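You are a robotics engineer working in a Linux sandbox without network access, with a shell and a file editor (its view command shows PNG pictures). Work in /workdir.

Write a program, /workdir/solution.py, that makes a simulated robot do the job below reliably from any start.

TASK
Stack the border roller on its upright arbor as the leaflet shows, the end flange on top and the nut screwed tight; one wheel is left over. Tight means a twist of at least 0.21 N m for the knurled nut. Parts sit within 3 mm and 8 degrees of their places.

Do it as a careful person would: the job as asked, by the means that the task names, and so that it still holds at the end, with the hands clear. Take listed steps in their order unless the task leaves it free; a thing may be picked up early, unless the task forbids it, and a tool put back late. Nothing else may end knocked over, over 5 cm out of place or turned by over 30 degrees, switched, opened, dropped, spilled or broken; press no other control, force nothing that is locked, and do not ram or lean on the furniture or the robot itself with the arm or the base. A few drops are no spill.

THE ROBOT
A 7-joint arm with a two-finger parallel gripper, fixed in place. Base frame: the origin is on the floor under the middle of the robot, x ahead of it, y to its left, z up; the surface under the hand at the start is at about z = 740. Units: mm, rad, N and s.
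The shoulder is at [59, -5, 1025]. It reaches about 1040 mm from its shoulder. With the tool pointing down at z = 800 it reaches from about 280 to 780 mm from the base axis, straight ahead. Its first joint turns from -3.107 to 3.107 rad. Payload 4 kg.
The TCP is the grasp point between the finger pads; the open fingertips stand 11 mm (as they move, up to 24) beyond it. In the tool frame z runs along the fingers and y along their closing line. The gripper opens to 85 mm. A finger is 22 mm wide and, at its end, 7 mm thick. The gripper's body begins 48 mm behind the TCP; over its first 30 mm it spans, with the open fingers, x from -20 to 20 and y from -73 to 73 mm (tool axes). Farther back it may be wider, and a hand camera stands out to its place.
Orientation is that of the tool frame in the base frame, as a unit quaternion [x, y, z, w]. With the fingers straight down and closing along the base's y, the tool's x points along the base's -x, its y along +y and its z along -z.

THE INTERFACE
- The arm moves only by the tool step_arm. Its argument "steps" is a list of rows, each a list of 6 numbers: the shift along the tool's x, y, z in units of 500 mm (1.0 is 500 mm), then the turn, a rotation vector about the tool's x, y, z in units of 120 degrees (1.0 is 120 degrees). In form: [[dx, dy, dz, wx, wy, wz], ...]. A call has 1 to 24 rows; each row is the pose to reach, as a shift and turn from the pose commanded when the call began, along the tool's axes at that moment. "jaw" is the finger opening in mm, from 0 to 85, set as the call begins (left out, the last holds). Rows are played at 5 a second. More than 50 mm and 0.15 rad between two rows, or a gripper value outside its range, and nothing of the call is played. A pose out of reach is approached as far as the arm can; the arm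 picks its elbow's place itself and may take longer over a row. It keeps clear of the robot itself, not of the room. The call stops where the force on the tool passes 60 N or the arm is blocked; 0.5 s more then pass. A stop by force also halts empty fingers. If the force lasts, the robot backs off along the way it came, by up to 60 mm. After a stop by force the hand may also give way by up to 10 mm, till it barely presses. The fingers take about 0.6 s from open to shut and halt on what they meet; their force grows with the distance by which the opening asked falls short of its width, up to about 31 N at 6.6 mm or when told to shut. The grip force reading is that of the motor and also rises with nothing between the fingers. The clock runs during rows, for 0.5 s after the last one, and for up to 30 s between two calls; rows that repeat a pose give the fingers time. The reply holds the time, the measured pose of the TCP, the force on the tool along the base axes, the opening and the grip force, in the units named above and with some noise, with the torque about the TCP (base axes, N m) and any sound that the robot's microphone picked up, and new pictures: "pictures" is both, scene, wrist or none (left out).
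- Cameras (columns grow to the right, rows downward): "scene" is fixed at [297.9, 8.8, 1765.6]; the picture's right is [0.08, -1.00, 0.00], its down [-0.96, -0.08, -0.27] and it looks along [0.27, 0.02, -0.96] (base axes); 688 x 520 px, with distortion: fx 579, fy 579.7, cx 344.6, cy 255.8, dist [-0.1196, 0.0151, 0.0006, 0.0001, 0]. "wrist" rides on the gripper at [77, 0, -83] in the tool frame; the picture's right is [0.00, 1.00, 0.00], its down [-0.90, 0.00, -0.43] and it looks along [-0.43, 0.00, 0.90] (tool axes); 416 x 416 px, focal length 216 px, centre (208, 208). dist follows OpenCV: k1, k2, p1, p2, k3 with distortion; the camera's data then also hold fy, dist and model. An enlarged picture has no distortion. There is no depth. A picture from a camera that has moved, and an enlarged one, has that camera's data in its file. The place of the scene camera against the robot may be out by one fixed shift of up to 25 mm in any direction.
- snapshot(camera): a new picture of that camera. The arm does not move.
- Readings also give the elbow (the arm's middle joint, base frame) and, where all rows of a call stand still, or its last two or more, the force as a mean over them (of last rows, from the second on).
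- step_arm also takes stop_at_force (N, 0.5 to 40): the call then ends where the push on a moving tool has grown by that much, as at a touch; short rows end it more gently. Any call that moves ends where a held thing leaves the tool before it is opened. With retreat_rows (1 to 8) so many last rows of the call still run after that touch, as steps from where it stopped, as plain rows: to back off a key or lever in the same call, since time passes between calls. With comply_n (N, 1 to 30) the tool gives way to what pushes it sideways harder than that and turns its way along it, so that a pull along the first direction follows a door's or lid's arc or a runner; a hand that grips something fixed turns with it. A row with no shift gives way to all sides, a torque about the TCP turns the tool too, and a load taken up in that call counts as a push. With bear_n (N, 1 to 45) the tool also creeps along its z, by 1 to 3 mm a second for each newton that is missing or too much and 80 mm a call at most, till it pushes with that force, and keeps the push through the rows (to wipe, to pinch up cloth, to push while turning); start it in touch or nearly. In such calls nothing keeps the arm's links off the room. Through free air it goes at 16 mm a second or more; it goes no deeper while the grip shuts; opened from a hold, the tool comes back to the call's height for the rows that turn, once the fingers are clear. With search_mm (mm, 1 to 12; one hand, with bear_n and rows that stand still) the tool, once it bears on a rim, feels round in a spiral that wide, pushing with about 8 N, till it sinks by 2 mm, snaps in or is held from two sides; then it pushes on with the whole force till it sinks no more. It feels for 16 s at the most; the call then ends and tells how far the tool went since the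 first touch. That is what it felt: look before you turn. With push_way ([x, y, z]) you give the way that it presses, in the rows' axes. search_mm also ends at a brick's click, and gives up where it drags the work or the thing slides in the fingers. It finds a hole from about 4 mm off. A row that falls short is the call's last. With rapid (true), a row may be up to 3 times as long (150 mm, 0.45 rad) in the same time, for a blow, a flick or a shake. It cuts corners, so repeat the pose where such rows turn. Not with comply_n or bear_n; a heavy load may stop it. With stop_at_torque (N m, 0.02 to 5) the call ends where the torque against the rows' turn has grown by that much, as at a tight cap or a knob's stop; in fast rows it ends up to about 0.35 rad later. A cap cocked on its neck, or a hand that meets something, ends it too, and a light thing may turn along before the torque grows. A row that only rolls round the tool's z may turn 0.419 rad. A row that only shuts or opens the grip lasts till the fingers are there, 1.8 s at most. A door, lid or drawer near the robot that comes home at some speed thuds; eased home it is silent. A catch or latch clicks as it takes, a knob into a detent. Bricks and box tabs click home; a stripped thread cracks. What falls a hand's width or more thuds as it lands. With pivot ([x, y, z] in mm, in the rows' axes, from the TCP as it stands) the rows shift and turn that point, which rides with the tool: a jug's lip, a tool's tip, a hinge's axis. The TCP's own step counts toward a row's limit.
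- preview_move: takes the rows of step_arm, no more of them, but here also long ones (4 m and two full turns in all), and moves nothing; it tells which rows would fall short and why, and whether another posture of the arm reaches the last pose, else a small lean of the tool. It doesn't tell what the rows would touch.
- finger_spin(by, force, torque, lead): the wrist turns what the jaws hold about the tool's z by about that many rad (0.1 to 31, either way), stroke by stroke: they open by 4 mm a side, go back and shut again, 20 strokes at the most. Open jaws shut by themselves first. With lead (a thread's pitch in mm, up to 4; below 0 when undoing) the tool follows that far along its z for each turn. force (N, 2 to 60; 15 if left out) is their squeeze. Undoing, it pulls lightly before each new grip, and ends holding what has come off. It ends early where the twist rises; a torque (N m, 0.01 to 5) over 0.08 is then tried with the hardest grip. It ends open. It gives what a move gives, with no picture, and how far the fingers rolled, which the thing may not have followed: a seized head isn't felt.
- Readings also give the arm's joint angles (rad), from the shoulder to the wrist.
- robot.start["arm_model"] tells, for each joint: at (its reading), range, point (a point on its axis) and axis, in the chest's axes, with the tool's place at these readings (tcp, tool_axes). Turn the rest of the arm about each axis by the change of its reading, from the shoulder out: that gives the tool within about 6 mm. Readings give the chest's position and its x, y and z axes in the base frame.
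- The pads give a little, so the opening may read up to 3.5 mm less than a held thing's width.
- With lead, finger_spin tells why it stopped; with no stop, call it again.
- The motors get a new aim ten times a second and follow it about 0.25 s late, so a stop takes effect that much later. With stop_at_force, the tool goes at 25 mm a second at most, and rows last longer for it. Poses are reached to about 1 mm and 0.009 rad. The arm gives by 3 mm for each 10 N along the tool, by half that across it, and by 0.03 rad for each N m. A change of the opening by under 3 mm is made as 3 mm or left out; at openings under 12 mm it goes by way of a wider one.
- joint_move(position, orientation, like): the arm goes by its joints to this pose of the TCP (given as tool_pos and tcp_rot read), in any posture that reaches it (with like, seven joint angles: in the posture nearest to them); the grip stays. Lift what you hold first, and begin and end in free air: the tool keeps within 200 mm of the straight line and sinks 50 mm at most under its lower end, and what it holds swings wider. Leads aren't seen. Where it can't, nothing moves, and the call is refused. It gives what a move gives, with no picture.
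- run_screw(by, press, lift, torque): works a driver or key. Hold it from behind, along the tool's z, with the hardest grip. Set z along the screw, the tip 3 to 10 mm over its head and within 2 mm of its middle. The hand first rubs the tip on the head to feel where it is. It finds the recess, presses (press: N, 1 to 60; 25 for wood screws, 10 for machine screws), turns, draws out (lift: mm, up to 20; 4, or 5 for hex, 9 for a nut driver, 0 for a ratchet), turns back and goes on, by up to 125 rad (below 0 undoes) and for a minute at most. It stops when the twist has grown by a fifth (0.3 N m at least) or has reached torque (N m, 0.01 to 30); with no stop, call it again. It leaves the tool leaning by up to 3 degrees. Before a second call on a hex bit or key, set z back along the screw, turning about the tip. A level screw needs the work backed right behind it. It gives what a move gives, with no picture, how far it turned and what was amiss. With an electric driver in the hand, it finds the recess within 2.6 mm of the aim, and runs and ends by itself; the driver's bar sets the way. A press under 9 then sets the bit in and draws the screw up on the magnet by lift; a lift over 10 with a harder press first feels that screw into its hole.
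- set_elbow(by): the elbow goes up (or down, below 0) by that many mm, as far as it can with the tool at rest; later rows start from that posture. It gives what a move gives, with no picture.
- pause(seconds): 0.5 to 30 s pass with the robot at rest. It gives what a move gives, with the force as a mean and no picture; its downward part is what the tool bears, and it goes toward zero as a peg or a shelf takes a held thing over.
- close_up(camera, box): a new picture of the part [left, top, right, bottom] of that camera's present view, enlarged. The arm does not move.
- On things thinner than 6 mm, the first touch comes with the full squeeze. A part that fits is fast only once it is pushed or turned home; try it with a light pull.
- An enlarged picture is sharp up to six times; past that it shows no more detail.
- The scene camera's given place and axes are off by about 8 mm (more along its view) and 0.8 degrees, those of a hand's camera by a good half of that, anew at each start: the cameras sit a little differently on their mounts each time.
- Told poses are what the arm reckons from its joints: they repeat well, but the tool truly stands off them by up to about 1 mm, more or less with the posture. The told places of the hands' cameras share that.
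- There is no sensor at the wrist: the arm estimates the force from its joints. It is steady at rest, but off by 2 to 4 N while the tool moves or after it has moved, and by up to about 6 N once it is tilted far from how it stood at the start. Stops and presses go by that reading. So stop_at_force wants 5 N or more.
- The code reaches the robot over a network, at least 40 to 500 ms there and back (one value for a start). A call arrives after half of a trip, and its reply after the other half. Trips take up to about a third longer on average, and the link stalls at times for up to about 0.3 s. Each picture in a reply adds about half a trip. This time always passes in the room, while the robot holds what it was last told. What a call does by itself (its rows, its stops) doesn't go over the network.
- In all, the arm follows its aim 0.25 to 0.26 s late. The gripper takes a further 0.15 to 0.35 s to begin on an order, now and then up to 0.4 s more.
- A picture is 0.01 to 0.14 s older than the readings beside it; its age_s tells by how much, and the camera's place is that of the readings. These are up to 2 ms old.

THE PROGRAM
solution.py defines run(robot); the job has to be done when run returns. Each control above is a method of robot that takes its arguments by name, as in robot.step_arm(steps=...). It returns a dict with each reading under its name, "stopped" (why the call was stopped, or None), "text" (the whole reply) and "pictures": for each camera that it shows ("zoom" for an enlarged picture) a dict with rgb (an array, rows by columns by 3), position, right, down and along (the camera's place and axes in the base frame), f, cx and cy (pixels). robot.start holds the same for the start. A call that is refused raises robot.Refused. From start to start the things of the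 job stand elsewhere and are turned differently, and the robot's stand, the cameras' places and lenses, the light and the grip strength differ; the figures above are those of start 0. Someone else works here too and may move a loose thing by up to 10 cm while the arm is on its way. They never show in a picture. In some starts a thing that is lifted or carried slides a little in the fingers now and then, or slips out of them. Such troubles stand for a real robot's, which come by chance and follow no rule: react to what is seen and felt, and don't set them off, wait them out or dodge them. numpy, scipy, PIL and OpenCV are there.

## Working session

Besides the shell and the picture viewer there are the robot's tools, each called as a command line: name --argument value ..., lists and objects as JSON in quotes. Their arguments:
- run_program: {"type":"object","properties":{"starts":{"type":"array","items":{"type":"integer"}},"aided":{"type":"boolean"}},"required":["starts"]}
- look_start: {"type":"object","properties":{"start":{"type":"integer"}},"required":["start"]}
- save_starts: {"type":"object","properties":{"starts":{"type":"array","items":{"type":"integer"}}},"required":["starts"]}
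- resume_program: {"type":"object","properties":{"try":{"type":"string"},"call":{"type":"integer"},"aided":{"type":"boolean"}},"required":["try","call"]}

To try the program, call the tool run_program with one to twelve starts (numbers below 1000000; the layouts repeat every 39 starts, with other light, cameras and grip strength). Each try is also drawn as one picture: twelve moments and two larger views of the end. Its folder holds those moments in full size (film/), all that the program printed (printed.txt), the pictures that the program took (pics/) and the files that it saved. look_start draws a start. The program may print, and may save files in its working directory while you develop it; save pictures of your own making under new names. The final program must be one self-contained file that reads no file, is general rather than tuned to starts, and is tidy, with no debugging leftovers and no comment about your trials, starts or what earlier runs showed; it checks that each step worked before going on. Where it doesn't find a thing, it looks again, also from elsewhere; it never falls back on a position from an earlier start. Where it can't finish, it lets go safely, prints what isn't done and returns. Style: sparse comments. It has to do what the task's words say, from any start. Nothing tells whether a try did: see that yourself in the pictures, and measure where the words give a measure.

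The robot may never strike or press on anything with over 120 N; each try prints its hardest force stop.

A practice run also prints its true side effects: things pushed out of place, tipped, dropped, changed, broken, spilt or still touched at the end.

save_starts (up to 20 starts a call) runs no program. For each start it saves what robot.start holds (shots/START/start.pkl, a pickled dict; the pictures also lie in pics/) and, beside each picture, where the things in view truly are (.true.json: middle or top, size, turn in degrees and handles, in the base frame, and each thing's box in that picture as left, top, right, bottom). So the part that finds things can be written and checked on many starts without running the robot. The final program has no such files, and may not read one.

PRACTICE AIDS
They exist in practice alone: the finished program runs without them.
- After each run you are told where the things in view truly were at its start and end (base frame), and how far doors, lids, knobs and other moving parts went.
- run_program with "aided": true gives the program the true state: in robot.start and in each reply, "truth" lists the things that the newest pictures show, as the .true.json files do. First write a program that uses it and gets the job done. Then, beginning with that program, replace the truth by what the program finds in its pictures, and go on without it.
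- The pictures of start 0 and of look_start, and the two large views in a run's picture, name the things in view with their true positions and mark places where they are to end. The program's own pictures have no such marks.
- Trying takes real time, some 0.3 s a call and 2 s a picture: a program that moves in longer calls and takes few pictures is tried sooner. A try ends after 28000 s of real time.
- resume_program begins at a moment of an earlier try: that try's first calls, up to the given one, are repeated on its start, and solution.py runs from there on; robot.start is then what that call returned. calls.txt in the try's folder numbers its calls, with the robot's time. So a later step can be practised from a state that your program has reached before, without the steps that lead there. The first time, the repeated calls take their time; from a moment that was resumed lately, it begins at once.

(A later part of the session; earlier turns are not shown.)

```bash
cd /workdir && cat src/e_arm.py src/f_bench.py
```

```text
WRIST_BACK = 309.0


def lean(azimuth, tilt):
    """The tool with its camera towards azimuth and its fingers leaning that way by tilt."""
    return spin(azimuth) * Rot.from_euler("y", -tilt) * Rot.from_euler("x", np.pi)


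def facing(rot):
    """The tool's azimuth, as lean takes it."""
    return bearing(rot.apply([0, 1, 0])) + np.pi / 2


def finger_tip(opening):
    """How far the fingertips stand beyond the TCP."""
    return np.sqrt(57.15 ** 2 - (opening / 2 - 6) ** 2) - 33


@lru_cache
def hand_shape(opening):
    """Points all over the hand, in the tool frame."""
    half, tip = opening / 2, finger_tip(opening)
    boxes = [((-11, half, tip - 7), (11, half + 7, tip)), ((-11, half, tip - 36), (11, half + 14, tip - 7)),
             ((-18, half - 5, tip - 70), (18, half + 32, tip - 36)), ((-20, 0, -100), (20, 75, -48)),
             ((-53, 0, -124), (-30, 17, -87)), ((64, 0, -120), (100, 22, -85)), ((33, 0, -168), (78, 46, -140))]
    points = []
    for low, high in boxes:
        edges = [np.linspace(a, b, int((b - a) // 9) + 2) for a, b in zip(low, high)]
        points.append(np.stack(np.meshgrid(*edges), -1).reshape(-1, 3))
    points += [circle(16) * (40 if z > -200 else 50) + UP * z for z in range(-105, -360, -18)]
    return np.vstack(points + [side * [1, -1, 1] for side in points[:len(boxes)]])


class Kinematics:
    UNEASE = np.array([0, 0, 1, 0, 0.15, 0, 0.15])

    def __init__(self, start):
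        model = start["arm_model"]
        chest, origin = np.array(start["chest axes"]).T, np.array(start["chest position"])
        self.rest = np.array(model["at"])
        self.low, self.high = (np.array(model["range"]) + [0.08, -0.08]).T
        self.points = np.array(model["point"]) @ chest.T + origin
        self.axes = np.array(model["axis"]) @ chest.T
        self.axes /= np.linalg.norm(self.axes, axis=1, keepdims=True)
        self.tcp = chest @ model["tcp"] + origin
        self.tool = Rot.from_matrix(chest @ np.array(model["tool_axes"]).T).as_matrix()

    def forward(self, joints):
        """The TCP, the tool's axes, and each joint's point and axis."""
        turns = Rot.from_rotvec(self.axes * (joints - self.rest)[:, None]).as_matrix()
        rot, shift, points, axes = np.eye(3), np.zeros(3), [], []
        for point, axis, turn in zip(self.points, self.axes, turns):
            points.append(rot @ point + shift)
            axes.append(rot @ axis)
            shift = shift + rot @ (point - turn @ point)
            rot = rot @ turn
        return rot @ self.tcp + shift, rot @ self.tool, np.array(points), np.array(axes)

    def solve(self, position, rot, joints):
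        goal = rot.as_matrix()
        for step in range(70):
            tcp, tool, points, axes = self.forward(joints)
            error = np.r_[(position - tcp) / 300, Rot.from_matrix(goal @ tool.T).as_rotvec()]
            if step > 35 and np.abs(error).max() < 1e-3:
                return joints
            jac = np.vstack([np.cross(axes, tcp - points).T / 300, axes.T])
            inverse = jac.T @ np.linalg.inv(jac @ jac.T + 1e-3 * np.eye(6))
            ease = -0.6 * self.UNEASE * joints * (step < 35)
            change = inverse @ (error - jac @ ease) + ease
            joints = np.clip(joints + change / max(1, np.abs(change).max() / 0.4), self.low, self.high)
        return None

    def posture(self, position, rot):
        """The easiest elbow-up posture for this pose, or None."""
        wrist = position - rot.apply([0, 0, WRIST_BACK]) - self.points[1]
        if not 265 < np.linalg.norm(wrist) < 724:
            return None
        seeds = ([0, 1, 0], [0, -1, 0], [1.5, 1, -1.5], [-1.5, 1, 1.5], [2, -1, -1], [-2, -1, 1])
        found = [self.solve(position, rot, np.array([bearing(wrist), 0.6, 0, 1.5, *seed])) for seed in seeds]
        return min((q for q in found if q is not None and abs(q[2]) < 1), key=lambda q: self.UNEASE @ q ** 2, default=None)

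    def reaches(self, position, rot):
        return self.posture(position, rot) is not None

    def straight_way(self, joints, start, end):
        """Postures along the straight line between two poses, or None."""
        turn = (start[1].inv() * end[1]).as_rotvec()
        count = int(max(np.linalg.norm(end[0] - start[0]) / 20, np.linalg.norm(turn) / 0.08)) + 2
        way = []
        for share in np.linspace(0, 1, count):
            joints = self.solve(start[0] + share * (end[0] - start[0]), start[1] * Rot.from_rotvec(share * turn), joints)
            if joints is None:
                return None
            way.append(joints)
        return way

    def joint_way(self, joints, end):
        """Postures along the way that the joints take to this pose, or None if the tool would sag too far."""
        goal = self.posture(*end)
        if goal is None:
            return None
        way = np.linspace(joints, goal, int(np.linalg.norm(goal - joints) / 0.04) + 2)
        track = [self.forward(joints)[0][2] for joints in way]
        return way if min(track) > min(track[0], track[-1], TABLE + 320) - 42 else None


class Arm:
    """The robot's controls, with poses in the base frame."""

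    def __init__(self, robot):
        self.robot = robot
        self.kinematics = Kinematics(robot.start)
        self.mount, self.white = np.zeros(6), None
        self.take(robot.start)
        self.aim = self.pose

    def take(self, reply):
        self.reply = reply
        self.pose = np.array(reply["tool_pos"], float), Rot.from_quat(reply["tcp_rot"])
        self.joints = np.array(reply["joint angles"], float)
        self.chain = self.kinematics.forward(self.joints)[2:]
        self.force = np.array(reply["contact_force"], float)
        self.width = reply["width"]
        self.stopped = reply["stopped"]

    def move(self, position, rot=None, stride=40.0, **options):
        """Go straight there; False if something stopped the arm."""
        rot = self.aim[1] if rot is None else rot
        while True:
            here, axes = self.aim
            shift, turn = axes.inv().apply(position - here), (axes.inv() * rot).as_rotvec()
            count = int(np.ceil(max(np.linalg.norm(shift) / stride, np.linalg.norm(turn) / 0.12, 1)))
            parts = np.arange(1, min(count, 24) + 1) / count
            rows = np.outer(parts, np.r_[shift / 500, turn / np.radians(120)])
            self.take(self.robot.step_arm(steps=rows.tolist(), **options))
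            self.aim = here + axes.apply(shift * parts[-1]), axes * Rot.from_rotvec(turn * parts[-1])
            astray = np.linalg.norm(self.aim[0] - self.pose[0]) > 10
            if self.stopped or astray or (self.aim[1].inv() * self.pose[1]).magnitude() > 0.08:
                self.aim = self.pose
                return False
            if count <= 24:
                return True

    def grip(self, opening):
        self.take(self.robot.step_arm(steps=[[0.0] * 6], jaw=float(opening)))

    def feel_down(self):
        """Press down and feel round till the held part sinks."""
        way = self.aim[1].inv().apply(-UP).tolist()
        self.take(self.robot.step_arm(steps=[[0.0] * 6] * 2, bear_n=8, search_mm=4, push_way=way))
        self.aim = self.pose

    def screw(self, angle, torque):
        """Spin what the fingers hold; True if the twist rose to this torque."""
        self.take(self.robot.finger_spin(by=angle, force=15, torque=torque, lead=np.sign(angle) * PITCH))
        self.aim = self.pose
        return "twist" in (self.stopped or "")

    def swing(self, way):
        """Go along this way by the joints, in pieces that the tool travels nearly straight; False if that fails."""
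        track = np.array([self.kinematics.forward(joints)[0] for joints in way])
        position, rot = track[-1], Rot.from_matrix(self.kinematics.forward(way[-1])[1])
        if np.linalg.norm(track - np.linspace(track[0], position, len(way)), axis=1).max() < 90:
            with suppress(self.robot.Refused):
                self.take(self.robot.joint_move(position=position.tolist(), orientation=rot.as_quat().tolist(),
                                                like=way[-1].tolist()))
                self.aim = self.pose if self.stopped else (position, rot)
                return not self.stopped
        half = len(way) // 2
        return half > 4 and self.swing(way[:half + 1]) and self.swing(way[half:])

    def picture(self, box=None):
        if box is None:
            picture = self.robot.snapshot(camera="wrist")["pictures"]["wrist"]
        else:
            picture = self.robot.close_up(camera="wrist", box=box)["pictures"]["zoom"]
        return View(picture, self.mount, self.chain, self.white)

    def close_up(self, points):
        """An enlarged wrist picture that holds these points."""
        wrist = self.robot.start["pictures"]["wrist"]
        position, rot = self.pose
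        axes = (rot * CAMERA_AXES).as_matrix()
        told = dict(wrist, position=position + rot.apply(CAMERA_AT), **dict(zip(("right", "down", "along"), axes.T)))
        pixels = View(told, self.mount, white=1).project(np.reshape(points, (-1, 3)))
        size = np.array(wrist["rgb"].shape[1::-1])
        half = np.clip(np.ptp(pixels, axis=0).max() / 2, size.min() / 12, size.min() / 2)
        middle = np.clip((pixels.min(0) + pixels.max(0)) / 2, half, size - half)
        return self.picture([int(round(v)) for v in np.r_[middle - half, middle + half]])


LEANING = np.radians(50)  # lets a wheel go all the way down with the hand beside the arbor
SPARE = 16.0
Grip = namedtuple("Grip", "cost part position rot tilt")


def tool_tilt(kind):
    return 0.0 if kind is NUT else LEANING


def grip_pose(part, angle, tilt, raised=0.0):
    """The tool's pose that has the pads across the part's middle and their lowest corners just off its base."""
    rot = part.rot * lean(angle, tilt)
    corner = unit(angle) * (12 * tilt / LEANING - 11) + UP * (raised + (4 if part.kind is NUT else 2))
    return part.bottom + part.rot.apply(corner) - rot.apply([-11, 0, finger_tip(2 * part.kind.radius)]), rot


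class Bench:
    """What stands on the table, and which grips and ways stay clear of it."""

    def __init__(self, kinematics):
        self.kinematics = kinematics
        self.arbor = self.leaflet = self.area = None
        self.parts, self.failed_grips = [], []
        self.stack_top = COLLAR_TOP

    def clearance(self, points, but=None):
        """How far these points stay from everything that stands on the table."""
        if self.leaflet is None:
            return points[:, 2].min() - TABLE - Leaflet.HEIGHT
        local = spin(-self.arbor.yaw).apply(points - self.arbor.foot)
        across, out, high = np.abs(local[:, :2]), np.hypot(local[:, 0], local[:, 1]), local[:, 2]
        columns = (33, COLLAR_TOP), (29, self.stack_top), (BAR_RADIUS, BAR_TOP), (4, STUD_TOP)
        gaps = [np.maximum(out - radius, high - top) for radius, top in columns]
        gaps += [np.maximum((across - PLATE_HALF).max(1), high - PLATE_TOP), self.leaflet.distance(points),
                 np.maximum(np.linalg.norm(across - WASHERS[0], axis=1) - WASHER_RADIUS, high - BOLT_TOP)]
        return np.min(gaps + [part.distance(points) for part in self.parts if part is not but])

    def is_clear(self, way, opening, margin):
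        """Whether hand and forearm keep this margin, and twice as much above the table, in all these postures."""
        for joints in way:
            tcp, tool, points, _ = self.kinematics.forward(joints)
            forearm = np.linspace(points[3], points[5], 12)[:, None] + 50 * np.vstack([circle(8), -UP])
            body = np.vstack([hand_shape(round(opening)) @ tool.T + tcp, forearm.reshape(-1, 3)])
            if self.clearance(body) < margin or body[:, 2].min() < TABLE + 2 * margin:
                return False
        return True

    def room_at(self, spot):
        return self.clearance(at(spot, TABLE + 5)[None])

    def plan_grip(self, part, tilt):
        """The best grip on this part with the tool at this tilt from its axis, or None."""
        shape = np.vstack([hand_shape(2 * part.kind.radius + spare)[::2] for spare in (0, SPARE)])
        failed = [grip.rot for grip in self.failed_grips if part.gap(grip.part.middle) < 15]
        sides = (part, part.flipped()) if part.tilt > 1 else (part,)
        grips = []
        for side, angle, raised in product(sides, np.radians(np.arange(0, 360, 6)), (0, 0.4 * part.kind.height)):
            position, rot = grip_pose(side, angle, tilt, raised)
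            hand = position + rot.apply(shape)
            wrist = np.linalg.norm((position - rot.apply([0, 0, WRIST_BACK]) - self.kinematics.points[1])[:2])
            room = self.clearance(hand, but=part) if wrist > 275 and hand[:, 2].min() > TABLE + 1 else 0
            if room > 1.5:
                turn, skew = wrap(facing(rot) - bearing(part.top)), 0 if part.kind.bore else wrap(angle, np.pi / 2)
                cost = max(12 - room, 0) ** 2 / 25 + 0.6 * abs(turn) + 1.5 * skew ** 2 + max(350 - wrist, 0) / 60
                cost += 2 * (raised > 0) + 2.5 * (tilt != tool_tilt(part.kind))
                cost += sum(3 if (rot * other.inv()).magnitude() < 0.4 else 1 for other in failed)
                grips.append(Grip(cost, side, position, rot, tilt))
        for grip in sorted(grips, key=lambda grip: grip.cost):
            if all(self.kinematics.reaches(grip.position + UP * rise, grip.rot) for rise in (0, 200)):
                return grip
        return None

    def best_grip(self, kind):
        """The best grip on a part of this kind, or None; one that lies askew is taken first."""
        parts = [part for part in self.parts if part.kind is kind]
        parts = [part for part in parts if not part.flat] or parts
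        grips = []
        for tilt in dict.fromkeys((tool_tilt(kind), 0.0, LEANING / 2, LEANING, np.pi / 2)):
            if all(grip.cost > 2.5 for grip in grips):
                grips += filter(None, (self.plan_grip(part, tilt) for part in parts))
        return min(grips, key=lambda grip: grip.cost, default=None)

    def free_place(self, part, tilt):
        """A grip with this tilt for setting the part down where it can be taken as the arbor needs it."""
        spots = ground(self.area.min_bound, self.area.max_bound, 20, TABLE).reshape(-1, 3)
        spots = spots[self.area.find_simplex(spots[:, :2]) >= 0]
        room = np.array([self.room_at(spot) for spot in spots])
        cost = np.abs(np.linalg.norm(spots[:, :2], axis=1) - 620) + 3 * np.clip(110 - room, 0, None)
        for spot in spots[np.argsort(cost + 0.2 * np.linalg.norm(spots - part.top, axis=1))[:12]]:
            there = Part.lying(part.kind, spot, spin(0))
            grip = self.room_at(spot) > part.kind.radius + 15 and self.plan_grip(there, tilt)
            if grip and self.plan_grip(there, tool_tilt(part.kind)):
                return grip
        return None

    def missing(self, wanted):
        kinds = [part.kind for part in self.parts]
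        return [kind for kind in dict.fromkeys(wanted) if kinds.count(kind) < wanted.count(kind)]

    def on_table(self, view, point):
        """False for what only seems to lie there: drawings, and parts on the arbor."""
        sight = np.linspace(point, view.origin, 120)
        high, out = sight[:, 2] - TABLE, np.linalg.norm((sight - self.arbor.foot)[:, :2], axis=1)
        return self.leaflet.distance(sight).min() > 0 and not np.any((out < 14) & (high < STUD_TOP + 15))
```

```bash
cd /workdir && cat src/g_job.py
```

```text
SNUG, TIGHT = 0.25, 0.35
OVER_STUD = STUD_TOP + 45
LIFT = 45.0
STATIONS = (-160, -250), (-160, 250), (-110, 0), (30, 280), (30, -280), (-150, -520), (-150, 520), (60, 0), (-260, 0)
SIDES = (0, 25), (60, -25), (-60, -25), (0, -25), (120, -25), (-120, -25), (0, 70), (50, 70), (-50, 70), (0, 50), (90, 0)
Hold = namedtuple("Hold", "part pose width tilt")  # the part as last seen, with the tool's pose and opening then


class Job:
    def __init__(self, robot):
        self.robot = robot
        self.arm = Arm(robot)
        self.bench = Bench(self.arm.kinematics)
        self.to_do = None
        self.hold = None
        self.let_go_at = None

    # Moving

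    def plan_way(self, position, rot, detour):
        """The lowest clear way there, by the joints unless a straight one is lower by more than detour."""
        arm, kinematics = self.arm, self.arm.kinematics
        here, axes = arm.aim
        goal = kinematics.posture(position, rot)
        if goal is None or not self.bench.is_clear([goal], arm.width, 6):
            return None
        choices = product((False, True), min(here[2], position[2]) + np.arange(0, 520, 40))
        for straight, level in sorted(choices, key=lambda choice: choice[0] * detour + choice[1]):
            leave, arrive = at(here, max(here[2], level)), at(position, max(position[2], level))
            start = kinematics.solve(leave, axes, arm.joints) if leave[2] > here[2] else arm.joints
            if start is not None:
                end = arrive, rot
                way = kinematics.straight_way(start, (leave, axes), end) if straight else kinematics.joint_way(start, end)
                if way is not None and self.bench.is_clear(way, arm.width, 35):
                    return leave, arrive, way, straight
        return None

    def travel(self, position, rot):
        """Go up as far as needed, across, and down; False if there is no way or the arm was stopped."""
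        for detour in (520, 130, 50, 0, 0, 0):
            plan = self.plan_way(position, rot, detour)
            if plan is None:
                break
            leave, arrive, way, straight = plan
            if leave[2] > self.arm.aim[0][2]:
                self.go(leave + UP * 3)
                continue
            there = self.go(arrive, rot) if straight else self.arm.swing(way)
            self.check_hold()
            return there and (arrive[2] == position[2] or self.go(position, rot))
        return False

    def go(self, position, rot=None, **options):
        done = self.arm.move(position, rot, **options)
        self.check_hold()
        return done

    def rise_to(self, height):
        if self.arm.aim[0][2] < TABLE + height:
            self.go(at(self.arm.aim[0], TABLE + height))

    def look_from(self, camera, azimuth, tilt):
        rot = lean(azimuth, np.radians(tilt))
        return self.travel(camera - rot.apply(CAMERA_AT), rot)

    # Looking

    def find_arbor(self):
        arm = self.arm
        guesses = [plate[1:3] for plate in find_plates(View(self.robot.start["pictures"]["scene"]))]
        for guess in guesses + list(600 * unit([0, -0.6, 0.6, -1.2, 1.2])[:, :2]):
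            if not self.look_from(at(guess, TABLE + 460) - 50 * unit(bearing(guess)), bearing(guess), 15):
                continue
            view = arm.picture()
            for _, *plate in find_plates(view):
                arbor = Arbor(*plate)
                if arbor.sight(arm.close_up(arbor.foot + circle(12) * 85), [0, 1, 2, 3], WASHER_RADIUS, 16) >= 3:
                    arbor.fit()
                    self.bench.arbor, arm.white = arbor, view.white
                    return
        raise Trouble("the arbor was not found")

    def read_leaflet(self):
        """The wheels from the bottom up."""
        arm, arbor = self.arm, self.bench.arbor
        for aside, turn in ((0, 0), (80, -0.1), (-80, 0.1), (0, 0.5), (0, -0.5)):
            if not self.look_from(arbor.foot + spin(arbor.yaw).apply([-40, aside, 460]), arbor.yaw + turn, 58):
                continue
            leaflet = Leaflet.find(arm.picture(), arbor)
            if leaflet:
                order = [leaflet.read(arm.close_up(leaflet.cell(step)), step) for step in range(1, 8)]
                if all(order) and sum(kind.height for kind in order) == BAR_TOP - COLLAR_TOP:
                    self.bench.leaflet = leaflet
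                    return order
        raise Trouble("the leaflet could not be read")

    def gauge_arbor(self):
        """Sight the arbor from all round, which also tells how the camera sits on the hand."""
        arm, arbor = self.arm, self.bench.arbor
        views = [(-90, 0), (90, 0), (0, 0), (-45, 50), (45, 50), (0, 50), (-20, 30), (20, 30), (-60, 25), (60, 25)]
        studs = 0
        for count, (azimuth, tilt) in enumerate(np.radians(views), 1):
            if not self.travel(arbor.foot + UP * 245, lean(arbor.yaw + azimuth, tilt)):
                continue
            arbor.sight(arm.close_up(arbor.foot + circle(12) * 85), [0, 1, 2, 3], WASHER_RADIUS, 16 if count < 4 else 6)
            arm.mount = arbor.fit()
            if count >= 3:
                studs += arbor.sight(arm.close_up(arbor.foot + UP * STUD_TOP + circle(4) * 25), [4], STUD_RADIUS, 3)
                arm.mount = arbor.fit()
            if count >= 6 and studs >= 2 and np.median(np.abs(arbor.misfits())) < 0.25:
                return
        raise Trouble("the arbor could not be measured")

    def parts_in(self, view):
        return [(score, part) for score, part in find_parts(view) if self.bench.on_table(view, part.top)]

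    def survey(self):
        """Find the loose parts anew, from as many places as it takes to see all that are needed."""
        arm, bench = self.arm, self.bench
        known, views, found = bench.parts, [], []
        arm.grip(85)
        for count, (ahead, aside) in enumerate(STATIONS, 1):
            camera = bench.arbor.foot + spin(bench.arbor.yaw).apply([ahead, aside, 460])
            if self.look_from(camera, (bearing(camera) + bench.arbor.yaw) / 2, 15):
                for box in ([0, 0, 250, 250], [166, 0, 416, 250], [120, 170, 296, 346]):
                    views.append(arm.picture(box))
                    found += self.parts_in(views[-1])
            bench.parts = [part for _, part in distinct(found)]
            if count >= 3 and not bench.missing(self.to_do):
                break
        if bench.area is None:
            bench.area = Delaunay(np.array([part.top for part in bench.parts] + list(bench.arbor.foot + circle(4) * 130))[:, :2])
        else:
            for index, part in enumerate(bench.parts):
                if not any(old.flat and old.kind is part.kind and old.gap(part.middle) < 8 for old in known):
                    bench.parts[index] = self.inspect([part.kind], part.middle, but=part) or part
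        if bench.missing(self.to_do):
            self.search(views)
        askew = [part for part in bench.parts if not part.flat]
        bench.parts += [old for old in known if old.flat and any(old.gap(part.middle) < 50 for part in askew)
                        and all(old.kind is not part.kind or old.gap(part.middle) > 30 for part in bench.parts)]

    def search(self, views):
        """Look for missing parts at the likeliest of the blots in these views."""
        bench = self.bench
        near = bench.arbor.foot if self.let_go_at is None else self.let_go_at

        def promise(blot):
            strength, spot = blot
            doubts = [bench.room_at(spot) < 0, bench.area.find_simplex(spot[:2], tol=0.2) < 0]
            return strength * 0.3 ** sum(doubts) / (150 + np.linalg.norm((spot - near)[:2]))

        blots = [blot for view in views for blot in find_blots(view) if bench.on_table(view, blot[1])]
        spots = [spot for _, spot in sorted(blots, key=promise, reverse=True)]
        for _ in range(6):
            if spots and bench.missing(self.to_do):
                spot = spots[0]
                bench.parts += filter(None, [self.inspect(bench.missing(self.to_do), spot)])
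                spots = [other for other in spots if np.linalg.norm(other - spot) > 35]

    def inspect(self, kinds, spot, but=None):
        """Look at a spot from several sides for a part of one of these kinds, however it lies."""
        spot, views = at(spot, TABLE + 20), []
        for azimuth, tilt in np.radians(SIDES):
            rot = lean(bearing(spot) + azimuth, tilt)
            camera = spot - 270 * (rot * CAMERA_AXES).apply(UP)
            if len(views) < 4 and self.travel(camera - rot.apply(CAMERA_AT), rot):
                views.append(self.arm.close_up(spot + circle(12) * 70))
        for kind in kinds if views else ():
            part = find_pose(views, kind, spot)
            if part and self.bench.clearance(part.middle[None], but) > 0:
                return Part.lying(kind, part.top, part.rot) if part.flat else part
        return None

    def glance(self):
        """Bring the flat parts in view up to date, and return them."""
        askew = [part for part in self.bench.parts if not part.flat]
        seen = [new for _, new in self.parts_in(self.arm.picture()) if all(new.gap(old.middle) > 30 for old in askew)]
        self.bench.parts = [old for old in self.bench.parts if all(old.gap(new.middle) > 30 for new in seen)] + seen
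        return seen

    def measure(self, part, span, sway):
        view = self.arm.close_up(part.ring(part.kind.radius + span[0] + 8))
        self.bench.arbor.blank_out(view, part.top[2])
        return fit_face(view, part, span, sway)

    def threaded(self, kind, height):
        """A part of this kind on the arbor with its base at this height, as the arm reckons it."""
        arbor = self.bench.arbor
        return Part(kind, arbor.as_told(arbor.foot + UP * (height + kind.height), self.arm.chain), spin(arbor.yaw))

    def find_on_arbor(self, kind):
        """The part of this kind that is on the arbor above the stack, or None."""
        arm, arbor = self.arm, self.bench.arbor
        for turn in (0, 0.6, -0.6):
            if self.travel(arbor.foot + UP * OVER_STUD, lean(arbor.yaw + turn, tool_tilt(kind))):
                for height in np.arange(self.bench.stack_top + 4, STUD_TOP + 10, 24):
                    part = self.measure(self.threaded(kind, height), (5, 14), 0.02)
                    if part:
                        return part
        return None

    # Holding

    def carried(self):
        return self.hold.part.moved(self.hold.pose, self.arm.pose)

    def over_arbor(self, part):
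        return part.gap(self.bench.arbor.foot) < 10 and part.bottom[2] < TABLE + STUD_TOP - 3

    def check_hold(self):
        if self.hold and (self.arm.width < self.hold.width - 6 or "left the tool" in (self.arm.stopped or "")):
            raise Lost

    def in_hand(self):
        """The held part as it is seen now."""
        guess = self.carried()
        if self.over_arbor(guess):
            part = self.measure(guess, (1.5, 6), 0.003) or self.measure(guess, (3, 12), 0.03)
        else:
            sway = 0.003 if guess.kind is NUT else 0.05
            part = self.measure(guess, (8, 8), sway) or self.measure(guess, (20, 20), 5 * sway)
        if part is None or abs(np.arccos(-part.axis @ self.arm.pose[1].apply(UP)) - self.hold.tilt) > 0.35:
            raise Lost
        self.hold = self.hold._replace(part=part, pose=self.arm.pose)
        return part

    def grasp(self, grip):
        """Take the part and lift it; False, with the hand back up, if it is not as it was seen."""
        arm, bench, part = self.arm, self.bench, grip.part
        width, across = 2 * part.kind.radius, grip.rot.apply([0, 1, 0])
        hand, way_in = grip.rot.apply(hand_shape(width + SPARE)), unit_length(UP - across * across[2])
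        arm.grip(width + SPARE)
        there = self.travel(grip.position + way_in * 130, grip.rot)
        bench.parts = [other for other in bench.parts if other.gap(part.middle) > 1]
        seen = self.glance() if there else []
        if part.flat or not there:
            part = next((new for new in seen if new.kind is part.kind and new.gap(part.middle) < 8), None)
        if part is None:
            return False
        bench.parts = [other for other in bench.parts if other.gap(part.middle) > 25]
        freedom = ((6, 0), 0.003) if part.flat else ((6, 6), 0.02)
        for rise, options in ((40, {}), (0, dict(stride=5, stop_at_force=8))):
            if part:
                position = grip.position + part.middle - grip.part.middle
                there = bench.clearance(position + hand) > -1 and self.go(position + way_in * rise, grip.rot, **options)
                part = there and self.measure(part, *freedom)
        if part:
            arm.grip(0)
        if not part or abs(arm.width - width) > 5:
            arm.grip(width + SPARE)
            self.go(grip.position + way_in * 130)
            return False
        self.hold = Hold(part, arm.pose, arm.width, grip.tilt)
        self.go(arm.aim[0] + UP * LIFT)
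        return True

    def let_go(self):
        part = self.carried()
        self.hold, self.let_go_at = None, part.middle
        self.arm.grip(2 * part.kind.radius + SPARE)

    def set_down(self):
        """Put what the fingers hold on the table, where it can be taken well."""
        part = self.carried()
        grip = self.bench.free_place(part, min(self.hold.tilt, LEANING))
        if not (grip and self.travel(grip.position + UP * LIFT, grip.rot)):
            raise Trouble(f"there is no free place for the {part.kind.name}")
        for stride, force in ((4, 8), (2, 10)):
            self.go(grip.position - UP, stride=stride, stop_at_force=force)
        self.let_go()
        self.bench.parts.append(grip.part)
        self.go(self.arm.aim[0] + UP * 80)

    def free_hand(self):
        """Let go without dropping anything: on the arbor, or else on the table."""
        if self.hold and not self.over_arbor(self.carried()):
            self.arm.grip(0)
            self.hold = self.hold._replace(width=self.arm.width)
            if self.arm.width > 5:
                with suppress(Lost):
                    self.set_down()
        if self.hold:
            self.let_go()

    def fetch(self, kind):
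        """Lift a part of this kind; one that can't be taken as the arbor needs it is moved first."""
        bench = self.bench
        for _ in range(8):
            grip = bench.best_grip(kind)
            if grip is None:
                self.survey()
            elif not self.grasp(grip):
                bench.failed_grips.append(grip)
                if kind in bench.missing(self.to_do):
                    self.survey()
            elif grip.tilt == tool_tilt(kind):
                return
            else:
                self.set_down()
        raise Trouble(f"no {kind.name} could be picked up")

    def bring_near(self):
        """Carry the held part low over the table to a free spot beside the arbor."""
        arm, bench = self.arm, self.bench
        here, rot = arm.aim
        away = at(here - bench.arbor.foot, 0)
        for distance in np.arange(120, np.linalg.norm(away) - 40, 20):
            spot = at(bench.arbor.foot, here[2]) + distance * away / np.linalg.norm(away)
            if bench.room_at(spot) > self.hold.part.kind.radius + 45 and arm.kinematics.reaches(spot + UP * 200, rot):
                way = arm.kinematics.straight_way(arm.joints, arm.aim, (spot, rot))
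                if way and bench.is_clear(way, arm.width, 12):
                    self.go(spot, stride=25)
                    return

    # Stacking

    def pose_on_arbor(self, part, height):
        """The tool's pose that has the held part level on the arbor's axis, its base at this height."""
        position, rot = self.arm.pose
        goal = self.threaded(part.kind, height)
        turn = -facing(part.rot.inv() * rot)
        if not part.kind.bore:
            turn -= wrap(turn, np.pi / 2)
        shift = goal.rot * spin(turn) * part.rot.inv()
        return goal.top + shift.apply(position - part.top), shift * rot

    def line_up(self, height, tolerance):
        """Bring the held part onto the arbor's axis at this height."""
        for _ in range(4):
            part = self.in_hand()
            position, rot = self.pose_on_arbor(part, height)
            shift, turn = position - self.arm.pose[0], rot * self.arm.pose[1].inv()
            if abs(shift[2]) < 2.5:
                if part.gap(self.threaded(part.kind, height).top) < tolerance and turn.magnitude() < 0.035:
                    return
                position, rot = self.arm.aim[0] + shift, turn * self.arm.aim[1]
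            self.go(position, rot, stride=15, stop_at_force=12)

    def thread(self, kind, seat):
        """Lower the held part over the arbor, as far as it will go towards its seat."""
        arm, mouth = self.arm, STUD_TOP if kind.bore else BAR_TOP
        self.bring_near()
        if not self.travel(*self.pose_on_arbor(self.in_hand(), OVER_STUD)):
            raise Lost
        self.line_up(STUD_TOP + 5, 0.5 if kind.bore else 1.0)
        for force in (10, 12, 14, 17, 20, 24):
            for goal, stride in ((mouth + 3, 5), (mouth - 10, 1.5), (seat + 3, 5), (seat - 1, 1.5)):
                drop = self.carried().bottom[2] - TABLE - max(goal, seat - 1)
                if drop > 1 and not self.go(arm.aim[0] - UP * drop, stride=stride, stop_at_force=force):
                    break
            height = self.in_hand().bottom[2] - TABLE
            if kind.bore and height > mouth - 4:
                arm.feel_down()
                self.check_hold()
                height = self.in_hand().bottom[2] - TABLE
            if height < seat + (4 if kind is NUT else 2.5):
                return
            at_mouth = height > mouth - 8
            self.go(at(arm.aim[0], arm.pose[0][2] + (6 if at_mouth else 1)))
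            if at_mouth:
                self.line_up(height + 6, 0.4)

    def stack(self, kind):
        """Put a part of this kind on the arbor and see that it sits there."""
        bench = self.bench
        seat = THREAD_TOP if kind is NUT else bench.stack_top
        for _ in range(6):
            with suppress(Lost):
                self.fetch(kind)
                self.thread(kind, seat)
            part, low = None, self.hold and self.over_arbor(self.carried())
            self.free_hand()
            if low:
                part = self.measure(self.threaded(kind, seat), (1, 6), 0.003)
                self.rise_to(OVER_STUD)
            if part is None and np.linalg.norm((self.arm.pose[0] - bench.arbor.foot)[:2]) < 110:
                part = self.find_on_arbor(kind)
            if part is None:
                self.survey()
            elif part.bottom[2] < TABLE + seat + (4 if kind is NUT else 3):
                return
            else:
                bench.parts.append(part)
        raise Trouble(f"the {kind.name} does not go down the arbor")

    def screw_nut(self):
        arm, home = self.arm, self.bench.stack_top
        height = THREAD_TOP
        for _ in range(10):
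            if not self.go(*grip_pose(self.threaded(NUT, height), 0, 0), stride=5, stop_at_force=15):
                continue
            snug = arm.screw(12, SNUG)
            nut = self.measure(self.threaded(NUT, height), (0.5, 8), 0.003) or self.find_on_arbor(NUT)
            if nut is None:
                raise Trouble("the nut has come off the stud")
            height = np.clip(nut.bottom[2] - TABLE, home, THREAD_TOP)
            if snug and height > home + 3:
                arm.screw(-3, TIGHT)
            elif snug:
                arm.screw(1.5, TIGHT)
                if arm.screw(1.5, SNUG):
                    return
        raise Trouble("the nut does not come tight")

    def work(self):
        self.find_arbor()
        self.to_do = self.read_leaflet() + [FLANGE, NUT]
        self.gauge_arbor()
        self.survey()
        while self.to_do[0] is not NUT:
            self.stack(self.to_do[0])
            self.bench.stack_top += self.to_do.pop(0).height
        self.stack(NUT)
        self.screw_nut()

    def withdraw(self):
        with suppress(Trouble, self.robot.Refused):
            self.free_hand()
            self.arm.grip(max(self.arm.width, 50))
            self.rise_to(OVER_STUD + 80)


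def run(robot):
    job = Job(robot)
    try:
        job.work()
    except (Trouble, robot.Refused) as trouble:
        left = ", ".join(kind.name for kind in job.to_do) if job.to_do else "all parts"
        print(f"Not done: {left}; {trouble}")
    job.withdraw()
```

```bash
cd /workdir && cat dev/up.py dev/up2.py dev/lg.py dev/z_debug.py dev/z_scatter.py dev/ed.py dev/sm.py; cat src/c_arbor.py src/d_sheet.py; ls; diff dev/src_024/d_poses.py src/d_poses.py
```

```text
from lg import *
L=log('024_start29')
for i in (131,162,163,180,181):
    v=view(L[i]); p=part(L[i]); o=[]
    r=fit_face(v,p._replace(kind=UPTURNED_NUT),(6,6),0.02); q=v.debug[6]
    print(i,bool(r),q.top,np.degrees(q.tilt).round(1),np.array(v.debug[:3]), bool(fit_face(v,p,(6,0),0.003)))
for idx in ([126,127,128,129],[142,143,144,145],[175,176,177,178]):
    r=find_pose([view(L[i]) for i in idx],NUT,L[idx[0]][2][1]); print(round(find_pose.debug[0],2), r and (r.kind.hub,r.top,np.degrees(r.tilt).round(1)), np.array(find_pose.debug[2].debug[:3]))
import re
for d in sorted(glob.glob('/workdir/runs/02[01]_start*')):
    run=d.split('/')[-1]; L=log(run)
    for idx,rest in re.findall(r'pose#(\[[^\]]*\]) \[[^\]]*\] (\S+ OK knur.*)',open(d+'/trace.txt').read()):
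        idx=eval(idx); r=find_pose([view(L[i]) for i in idx],NUT,L[idx[0]][2][1]); print(run,idx[0],rest[:70],'->',round(find_pose.debug[0],2), r and (r.kind.hub,r.top,np.degrees(r.tilt).round(1)), np.array(find_pose.debug[2].debug[:3]))
from lg import *
ims=[]
for run,idx in (('021_start6',[75,76,77,78]),('021_start1',[93,94,95,96]),('024_start29',[126,127,128,129])):
    L=log(run); vs=[view(L[i]) for i in idx]; r=find_pose(vs,NUT,L[idx[0]][2][1])
    g=find_pose.debug[1]; print(g.kind.hub,g.top,np.degrees(g.tilt))
    for v in vs:
        im=draw(v); c=v.project(g.middle)*2; c=c.astype(int); im=im[max(c[1]-150,0):c[1]+150,max(c[0]-150,0):c[0]+150]; ims.append(cv2.resize(im,(400,400)))
tile(ims,4,h=400,out='/workdir/dev/v.jpg')
from lib import *
KN={k.name:k for k in KINDS}
def log(run):
    L=pickle.load(open(f'/workdir/runs/{run}/log.pkl','rb')); return L
def view(e):
    v=View.__new__(View); v.__dict__.update(e[1]); v.rgb=cv2.imdecode(v.rgb,1).astype('f4')
    if 'nan' in e[1]: v.rgb[np.unpackbits(v.nan)[:v.rgb[...,0].size].reshape(v.rgb.shape[:2])>0]=np.nan
    return v
def part(e):
    n,t,r=e[2][0]; return Part(KN[n],t,r)
def draw(v,size=416):
    im=bgr(v.rgb); k=2; im=cv2.resize(im,None,fx=k,fy=k,interpolation=cv2.INTER_CUBIC)
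    if hasattr(v,'debug'):
        _,_,_,edges,mis,agree,p=v.debug[:7]
        pts,_,_=outline(p.kind)
        for q in v.project(p.top+p.rot.apply(pts)): cv2.circle(im,tuple(((q+.5)*k).astype(int).tolist()),1,(255,255,255),-1)
        for q,a in zip(v.project(edges),agree): cv2.circle(im,tuple(((q+.5)*k).astype(int).tolist()),2,(0,255,0) if a else (255,0,255),-1)
    return im
def refit(e):
    v=view(e); r=fit_face(v,part(e),*e[2][1:]); return v,r
def show(run,idx,cols=4,h=500,out='/workdir/dev/v.jpg'):
    L=log(run); ims=[]
    for i in idx:
        e=L[i]
        v=refit(e)[0] if e[0]=='fit' else view(e)
        im=draw(v); cv2.putText(im,f'{i} {e[0]}',(5,30),0,1,(0,255,255),2); ims.append(im)
    tile(ims,cols,h=h,out=out)
if __name__=='__main__':
    show(sys.argv[1],[int(x) for x in sys.argv[2:]])


import pickle, traceback, time
np.set_printoptions(suppress=True, linewidth=200, precision=2)
LOG = []; OUT = open('trace.txt', 'w'); JOB = []
def say(*a):
    print(*a, file=OUT); OUT.flush()
def keep(tag, view, *extra):
    d = {k: v for k, v in view.__dict__.items() if k != 'debug'}; d['rgb'] = cv2.imencode('.png', np.nan_to_num(view.rgb).astype('u1'))[1]; d['nan'] = np.packbits(np.isnan(view.rgb[..., 0]))
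    LOG.append((tag, d, extra)); return len(LOG) - 1
def P(p): return None if p is None else f"{p.kind.name[:6]} {p.top} yaw {np.degrees(bearing(p.rot.apply([1,0,0]))):.1f} tilt {np.degrees(p.tilt):.1f}"
_take = Arm.take
def take(self, reply):
    _take(self, reply)
    say(f"  t={reply['time']:.1f} {self.pose[0]} w={self.width} F={self.force} q={self.joints} {self.stopped or ''}", *[f'{k}={v}' for k, v in reply.items() if k not in ('stopped','text','time','tool_pos','tcp_rot','contact_force','torque','width','finger_force','joint angles','elbow','pictures','truth','_tool','chest position','chest axes','arm_model','mean force',"joints allow a turn about the tool's z of")])
Arm.take = take
_fit = fit_face
def fit_face(view, part, span, sway):
    r = _fit(view, part, span, sway)
    i = keep('fit', view, (part.kind.name, part.top, part.rot), span, sway)
    q = view.debug[6]
    say(f"  fit#{i}", 'OK' if r else 'FAIL', P(q), 'moved', q.top - part.top, np.array(view.debug[:3]))
    return r
_find = find_parts
def find_parts(view):
    global fit_face
    f = fit_face; fit_face = _fit
    try: r = _find(view)
    finally: fit_face = f
    i = keep('find', view)
    say(f"  find#{i}", [(p.kind.name[:3], round(float(s), 2), *p.top[:2].round().astype(int).tolist()) for s, p in r]); return r
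_fp = find_pose
def find_pose(views, kind, spot):
    r = _fp(views, kind, spot); sc, g, v = find_pose.debug
    idx = [keep('side', v, kind.name, spot) for v in views]
    say(f"  pose#{idx}", spot, f'{sc:.2f}', 'OK' if r else 'NONE', P(r or g), (r or g).middle); return r
_read = Leaflet.read
def read(self, view, step):
    r = _read(self, view, step); i = keep('read', view, self.foot, self.yaw, step)
    say(f"  read#{i}", step, r and r.name, np.array(list(view.debug.values()))); return r
Leaflet.read = read
_lf = Leaflet.find.__func__
def lf(cls, view, arbor):
    r = _lf(cls, view, arbor); i = keep('leaflet', view, arbor.foot, arbor.yaw); say(f"  leaflet#{i}", view.debug, r and (r.foot, np.degrees(r.yaw))); return r
Leaflet.find = classmethod(lf)
_sight = Arbor.sight
def sight(self, view, which, radius, span):
    r = _sight(self, view, which, radius, span); i = keep('sight', view, self.foot, self.yaw, which); say(f"  sight#{i}", which, r); return r
Arbor.sight = sight
def traced(name):
    f = getattr(Job, name)
    def g(self, *a, **k):
        show = [x.name if isinstance(x, Kind) else f"grip cost {x.cost:.2f} az {np.degrees(facing(x.rot)):.0f} tilt {np.degrees(x.tilt):.0f} {P(x.part)}" if isinstance(x, Grip) else x if isinstance(x, (int, float)) else '' for x in a]
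        say('>', name, *show)
        try: r = f(self, *a, **k)
        except Lost:
            say('< LOST in', name); raise
        if name == 'gauge_arbor':
            b = self.bench.arbor; say('  arbor', b.foot, np.degrees(b.yaw), b.mount, np.degrees(b.offsets), np.abs(b.misfits()).mean())
        if name == 'survey': say('  parts', [P(p) for p in self.bench.parts])
        if r is False: say('<', name, r)
        return r
    setattr(Job, name, g)
for n, f in list(vars(Job).items()):
    if callable(f) and n not in ('__init__', 'go', 'check_hold', 'measure', 'parts_in', 'pose_for', 'pose_on_arbor', 'in_hand', 'look_from', 'work', 'travel', 'carried', 'over_arbor', 'threaded', 'rise_to', 'plan_way'): traced(n)
_init = Job.__init__
def init(self, robot):
    JOB.append(self); _init(self, robot)
Job.__init__ = init
_run = run
def run(robot):
    try:
        _run(robot)
        if 'EXTRA' in globals(): EXTRA(robot, JOB[0])
    except Exception:
        print(traceback.format_exc()[-900:]); say(traceback.format_exc())
    pickle.dump(LOG, open('log.pkl', 'wb'))
_swing = Arm.swing
def swing(self, way):
    say('  swing to', way[-1], len(way))
    r = _swing(self, way)
    if not r: say('  REFUSED')
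    return r
Arm.swing = swing


def scatter(job, seed):
    rng = np.random.default_rng(seed)
    arm, bench = job.arm, job.bench
    job.find_arbor(); job.to_do = job.read_leaflet() + [FLANGE, NUT]; job.gauge_arbor(); job.survey()
    todo = [p for p in bench.parts if p.kind is not DOT]
    rng.shuffle(idx := np.arange(len(todo)))
    modes = ['edge', 'plate', 'edge', 'part', 'edge', 'plate']
    placed = []; sides = [1, -1, 0]
    for i, mode in zip(idx, modes):
        p = min(bench.parts, key=lambda q: q.gap(todo[i].top))
        grip = bench.plan_grip(p, LEANING)
        try:
            if not (grip and job.grasp(grip)): continue
            part = job.in_hand(); r = part.kind.radius; pos, rot = arm.pose
            if mode == 'edge':
                for _ in range(30):
                    new = lean(bearing(pos) + rng.uniform(-2.2, 2.2), -np.radians(40))
                    turn = new * rot.inv(); mid = at(part.middle, TABLE + r + 1); goal = mid + turn.apply(pos - part.middle)
                    if all(arm.kinematics.reaches(goal + UP * h, new) for h in (0, 70)) and bench.clearance(goal + new.apply(hand_shape(2 * r + 16))) > 5: break
                else: job.set_down(); continue
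                if not job.travel(goal + UP * 70, new): job.set_down(); continue
                job.go(goal, stride=5, stop_at_force=8)
            else:
                a = bench.arbor
                if mode == 'plate':
                    side = sides.pop(0)
                    local = [rng.uniform(-25, 25), side * (64 + rng.uniform(0.2, 0.6) * r)] if side else [-39 - 0.75 * r, rng.uniform(-40, 40)]
                    mid = a.foot + spin(a.yaw).apply([*local, 22 + part.kind.height / 2]); az = a.yaw + (side * 0.0 if side else 0)
                else:
                    o = [q for q in bench.parts if q.kind is DOT][0]
                    mid = o.top + unit(rng.uniform(0, 6.28)) * rng.uniform(22, 36) + UP * (5 + part.kind.height / 2); az = bearing(mid)
                for extra in (0, 0.5, -0.5, 1.0, -1.0, 1.5, -1.5):
                    new = lean(az + extra, LEANING); turn = new * rot.inv(); goal = mid + turn.apply(pos - part.middle)
                    if all(arm.kinematics.reaches(goal + UP * h, new) for h in (0, 100)) and bench.clearance(goal + new.apply(hand_shape(2 * r + 16))) > 3: break
                else: job.set_down(); continue
                if not job.travel(goal + UP * 40, new): job.set_down(); continue
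                job.go(goal, stride=5, stop_at_force=8)
            q = job.carried(); job.let_go(); job.go(arm.aim[0] + UP * 100)
            bench.parts.append(q); placed.append((mode, q))
        except Lost:
            job.free_hand(); job.rise_to(150)
    return placed


def work(job):
    seed = int(abs(job.robot.start['tool_pos'][1]) * 10)
    placed = scatter(job, seed)
    say('SCATTERED', [(m, q.kind.name[:3], *q.middle.round()) for m, q in placed])
    job.bench.parts = [p for p in job.bench.parts if all(p is not q for _, q in placed)]
    job.survey()
    while job.to_do[0] is not NUT:
        job.stack(job.to_do[0])
        job.bench.stack_top += job.to_do.pop(0).height
    job.stack(NUT)
    job.screw_nut()
Job.work = work
def edit(p,*pairs):
    p='/workdir/src/'+p; s=open(p).read()
    for a,b in pairs:
        assert s.count(a)==1,a
        s=s.replace(a,b)
    open(p,'w').write(s)
import sys,re,glob
for d in sorted(glob.glob(f'/workdir/runs/{sys.argv[1]}_start{sys.argv[3] if len(sys.argv)>3 else "*"}')):
    T=open(d+'/trace.txt').read().split('\n'); print('==',d.split('/')[-1]); cur=''; n=0; last=''; prev=''
    for i,l in enumerate(T,1):
        if l.startswith('> stack') or l.startswith('> screw'): cur=l[2:]
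        if l.startswith('>'): last=l
        m=re.search(r'moved \[([^\]]*)\]',l)
        big=m and max(abs(float(x)) for x in m.group(1).split())>3.5 and 'knurle' not in l
        stop=l.startswith('  t=') and re.search(r'\] ([a-z].*)$',l.split('q=')[1]) and 'rolled' not in l and not re.search(r'\]\s+stops so far=\d+$',l)
        if 'FAIL' in l and 'find_on' in last: continue
        if 'FAIL' in l or big or stop or l.startswith(('< grasp','< LOST in thread','< LOST in fetch','> find_on','> set_down','> inspect','Traceback')) or (l.startswith('> survey') and cur):
            if l==prev: continue
            n+=1; prev=l
            l=re.sub(r'q=\[[^\]]*\]|; the commanded.*|stopped in row \d+: | by as much as was asked','',l)
            if n<=int(sys.argv[2]) : print(' ',i,cur[6:12],re.sub(r'\s+',' ',l)[:140])

def edge_offsets(view, points, normals, reach, image):
    """Along each normal: where the image falls most steeply, and how steeply."""
    step = view.mm_per_pixel(points.mean(0)) / 2
    along = np.arange(-np.ceil(reach / step) - 2, np.ceil(reach / step) + 3) * step
    values = view.sample(points[:, None] + along[:, None] * normals[:, None], image)
    fall = np.nan_to_num(values[:, :-4] - values[:, 4:])
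    best = fall.argmax(1)
    strength = fall.max(1)
    near = np.abs(np.arange(fall.shape[1]) - best[:, None]) <= 4
    weight = np.clip(fall - 0.6 * strength[:, None], 0, None) * near + 1e-9
    return weight @ along[2:-2] / weight.sum(1), strength


def find_discs(view, centres, radius, span):
    """Bright level discs that stand off these centres by one common shift; NaN for those not seen."""
    grey = cv2.GaussianBlur(np.log(view.rgb.mean(2) + 30), (0, 0), 1.0)
    ring, step = circle(32), radius / 12
    shifts = ground((-span, -span), (span, span), step, 0).reshape(-1, 1, 1, 3)
    inner, outer = (view.sample(shifts + centres[:, None] + ring * (radius + d), grey) for d in (-step, step))
    score = np.tanh(np.nan_to_num(inner - outer) / 0.15).mean((1, 2))
    found = centres + shifts[score.argmax()].ravel()
    ring = circle(64)
    design = np.c_[ring[:, :2], np.ones(len(ring))]
    for centre in found:
        for reach in (radius / 5, radius / 8):
            offset, strength = edge_offsets(view, centre + ring * radius, ring, reach, grey)
            weight = np.clip(strength / max(np.percentile(strength, 70), 0.04), 0, 1)
            fit = least_squares(lambda x: weight * (design @ x - offset), np.zeros(3),
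                                loss="cauchy", f_scale=radius / 60)
            centre[:2] += fit.x[:2]
        agree = (np.abs(design @ fit.x - offset) < radius / 30) & (weight > 0.25)
        if agree.mean() < 0.65 or abs(fit.x[2]) > radius / 8:
            centre[:] = np.nan
    return found


class Arbor:
    """The arbor's foot and yaw, fitted together with the hand camera's mount and the joints' offsets."""

    def __init__(self, x, y, yaw):
        self.foot, self.yaw = np.array([x, y, TABLE]), yaw
        self.mount, self.offsets = np.zeros(6), np.zeros(7)
        self.sightings = []

    def as_told(self, points, chain):
        """Where the arm, with its joints' points and axes in chain, reckons these true points to be."""
        joints, axes = chain
        return points - self.offsets @ np.cross(axes, points[..., None, :] - joints)

    def marks(self, chain):
        """The four washers and the stud's top."""
        marks = np.vstack([at(WASHERS, WASHER_TOP), UP * STUD_TOP])
        return self.as_told(self.foot + spin(self.yaw).apply(marks), chain)

    def blank_out(self, view, above):
        """Take the bar and the stud out of the view, as far as they stand above this z."""
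        low, ceiling = above - self.foot[2], view.origin[2] - self.foot[2] - 25
        for ring, high in ((circle(4) * (BAR_RADIUS + 0.7), BAR_TOP + 2), (circle(12) * 4.7, STUD_TOP)):
            if low < min(high, ceiling):
                points = np.vstack([at(ring, low), at(ring, min(high, ceiling))])
                view.blank(self.as_told(self.foot + spin(self.yaw).apply(points), view.chain))

    def sight(self, view, which, radius, span):
        view.set_mount(self.mount)
        found = find_discs(view, self.marks(view.chain)[which], radius, span)
        seen = ~np.isnan(found[:, 0])
        if seen.any():
            self.sightings.append((view, np.array(which)[seen], view.project(found[seen])))
        return seen.sum()

    def misfits(self):
        """How far each sighting lies from its mark, in mm."""
        misfits = []
        for view, which, pixels in self.sightings:
            view.set_mount(self.mount)
            marks = self.marks(view.chain)[which]
            misfits.append((view.project(marks) - pixels) * view.mm_per_pixel(marks)[:, None])
        return np.concatenate(misfits).ravel()

    def fit(self):
        spread = np.r_[5, 5, 10, [0.01] * 3, [0.002] * 7]

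        def residuals(x):
            self.foot, self.yaw, self.mount, self.offsets = x[:3], x[3], x[4:10], x[10:]
            return np.r_[self.misfits() / 0.3, (x[2] - TABLE) / 2, x[4:] / spread]

        start = np.r_[self.foot, self.yaw, self.mount, self.offsets]
        residuals(least_squares(residuals, start, x_scale="jac", loss="soft_l1", f_scale=2).x)
        return self.mount


class Leaflet:
    """The leaflet, by the middle of its lower edge and the way that it leans."""
    LEAN, HALF_WIDTH, HEIGHT, DEPTH = np.radians(30), 212, 268, 200
    STEPS = np.array([(u, v) for v in (239, 149, 57) for u in (-150, -50, 50, 150)], float)

    def __init__(self, x, y, yaw):
        self.foot, self.yaw = np.array([x, y, TABLE]), yaw

    def on_sheet(self, uv):
        rising = unit(self.yaw) * np.sin(self.LEAN) + UP * np.cos(self.LEAN)
        return self.foot + uv[..., :1] * unit(self.yaw - np.pi / 2) + uv[..., 1:] * rising

    def distance(self, points):
        behind, aside, high = spin(-self.yaw).apply(points - self.foot).T
        before = high * np.sin(self.LEAN) - behind * np.cos(self.LEAN)
        return np.max([before, np.abs(aside) - self.HALF_WIDTH, high - self.HEIGHT, behind - self.DEPTH], 0)

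    @classmethod
    def find(cls, view, arbor):
        """Match the grid of drawings and the green panel; None if they are not in view."""
        tone = tones(view.rgb, view.white)
        ink = np.clip((np.hypot(tone[..., 1], tone[..., 2]) - tone[..., 0] - 0.3) / 0.3, 0, 1)
        marks = cv2.GaussianBlur(np.float32(np.dstack([ink, plate_paint(tone), ink])), (0, 0), 1.5)
        drawn = (cls.STEPS[:8, None] + [[-14, 0], [0, 4], [0, -4], [14, 0]]).reshape(-1, 2)
        paper = (cls.STEPS[:11, None] + [[-34, 0], [34, 0]]).reshape(-1, 2)
        panel = np.array([151, 51]) + np.array([[-36, 0], [36, 0], [-27, 9], [27, 9], [-27, -9], [27, -9], [0, 25], [0, -25]])

        def score(feet, yaw):
            seen = [np.nan_to_num(view.sample(at(feet, 0)[:, None] + cls(0, 0, yaw).on_sheet(uv), marks))
                    for uv in (drawn, paper, panel)]
            return (2 * seen[0][..., 0].mean(1) - 2 * seen[1][..., 0].mean(1) + seen[2][..., 1].mean(1)) / 3

        best = np.r_[arbor.foot[:2] + 250 * unit(arbor.yaw)[:2], arbor.yaw]
        for span, step, turn in ((240, 10, 0.1), (15, 2, 0.02)):
            feet = ground(best[:2] - span, best[:2] + span, step, 0).reshape(-1, 3)
            yaws = best[2] + np.arange(-7, 8) * turn
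            scores = np.array([score(feet, yaw) for yaw in yaws])
            which, where = np.unravel_index(scores.argmax(), scores.shape)
            best = np.r_[feet[where, :2], yaws[which]]
        view.debug = scores.max()
        return cls(*best) if scores.max() > 0.55 else None

    def cell(self, step):
        return self.on_sheet(self.STEPS[step] + [[-45, -30], [45, -30], [45, 30], [-45, 30]])

    def read(self, view, step):
        """The wheel that this step adds: the one drawn in full colour in the middle of its cell."""
        patch = ground((-22, -12), (23, 13), 1.0, 0).reshape(-1, 3)[:, :2]
        blank = ground((-1, -15), (2, 16), 2.0, 0).reshape(-1, 3)[:, :2] * [36, 1]
        paper = np.median(view.sample(self.on_sheet(self.STEPS[step] + blank)), 0)
        paint = paint_of(tones(view.sample(self.on_sheet(self.STEPS[step] + patch)), paper))
        share = dict(zip(PAINTS, np.bincount(paint, minlength=len(PAINTS)) / len(paint)))
        view.debug = share
        kind = max((STRIPE, ZIGZAG, DIAMOND, DOT), key=lambda kind: share[kind.bands[1][2]])
        if share[kind.bands[1][2]] > 0.1:
            return kind
        return SPACER if share["wood"] > 0.2 else None
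build.sh
dev
pics
runs
shots
solution.py
src
start0
11c11,12
<         tops = (middles + np.sign(slant)[:, None] * axes * kind.height / 2)[:, None]
---
>         mouths = (middles + np.sign(slant)[:, None] * axes * kind.height / 2)[:, None]
>         faces = mouths + ((slant < 0)[:, None] * axes * OTHER_SIDE.get(kind, kind).hub)[:, None]
13,15c14,16
<         def edge(inner, outer):
<             change = np.linalg.norm(view.sample(tops + ring * inner, tone) - view.sample(tops + ring * outer, tone), axis=-1)
<             return np.tanh(np.nan_to_num(change) / 0.25).mean(1)
---
>         def edge(centres, inner, outer):
>             change = view.sample(centres + ring * inner, tone) - view.sample(centres + ring * outer, tone)
>             return np.tanh(np.nan_to_num(np.linalg.norm(change, axis=-1)) / 0.25).mean(1)
18,20c19,21
<         edges = np.mean([edge(radius - step, radius + step) for radius in kind.circles] + [edge(hole - 3, hole + 3)], 0)
<         painted = np.prod([np.nan_to_num(view.sample(tops + ring * radius, paints[paint])).mean(1) for radius, paint in bands], 0)
<         even = 1 - edge(kind.bands[0][0] + 1, kind.bands[0][1] - 1)
---
>         edges = [edge(faces, radius - step, radius + step) for radius in kind.circles] + [edge(mouths, hole - 3, hole + 3)]
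>         painted = [np.nan_to_num(view.sample(faces + ring * radius, paints[paint])).mean(1) for radius, paint in bands]
>         even = 1 - (slant > 0 if kind is NUT else 1) * edge(faces, kind.bands[0][0] + 1, kind.bands[0][1] - 1)
22c23
<         total, weights = total + weight * edges * even * (0.2 + painted), weights + weight
---
>         total, weights = total + weight * np.mean(edges, 0) * even * (0.2 + np.prod(painted, 0)), weights + weight
49d49
<     axis = axis * np.sign((view.origin - middle) @ axis)
50a51,52
>     if (view.origin - middle) @ axis < 0:
>         guess = guess.flipped()
```

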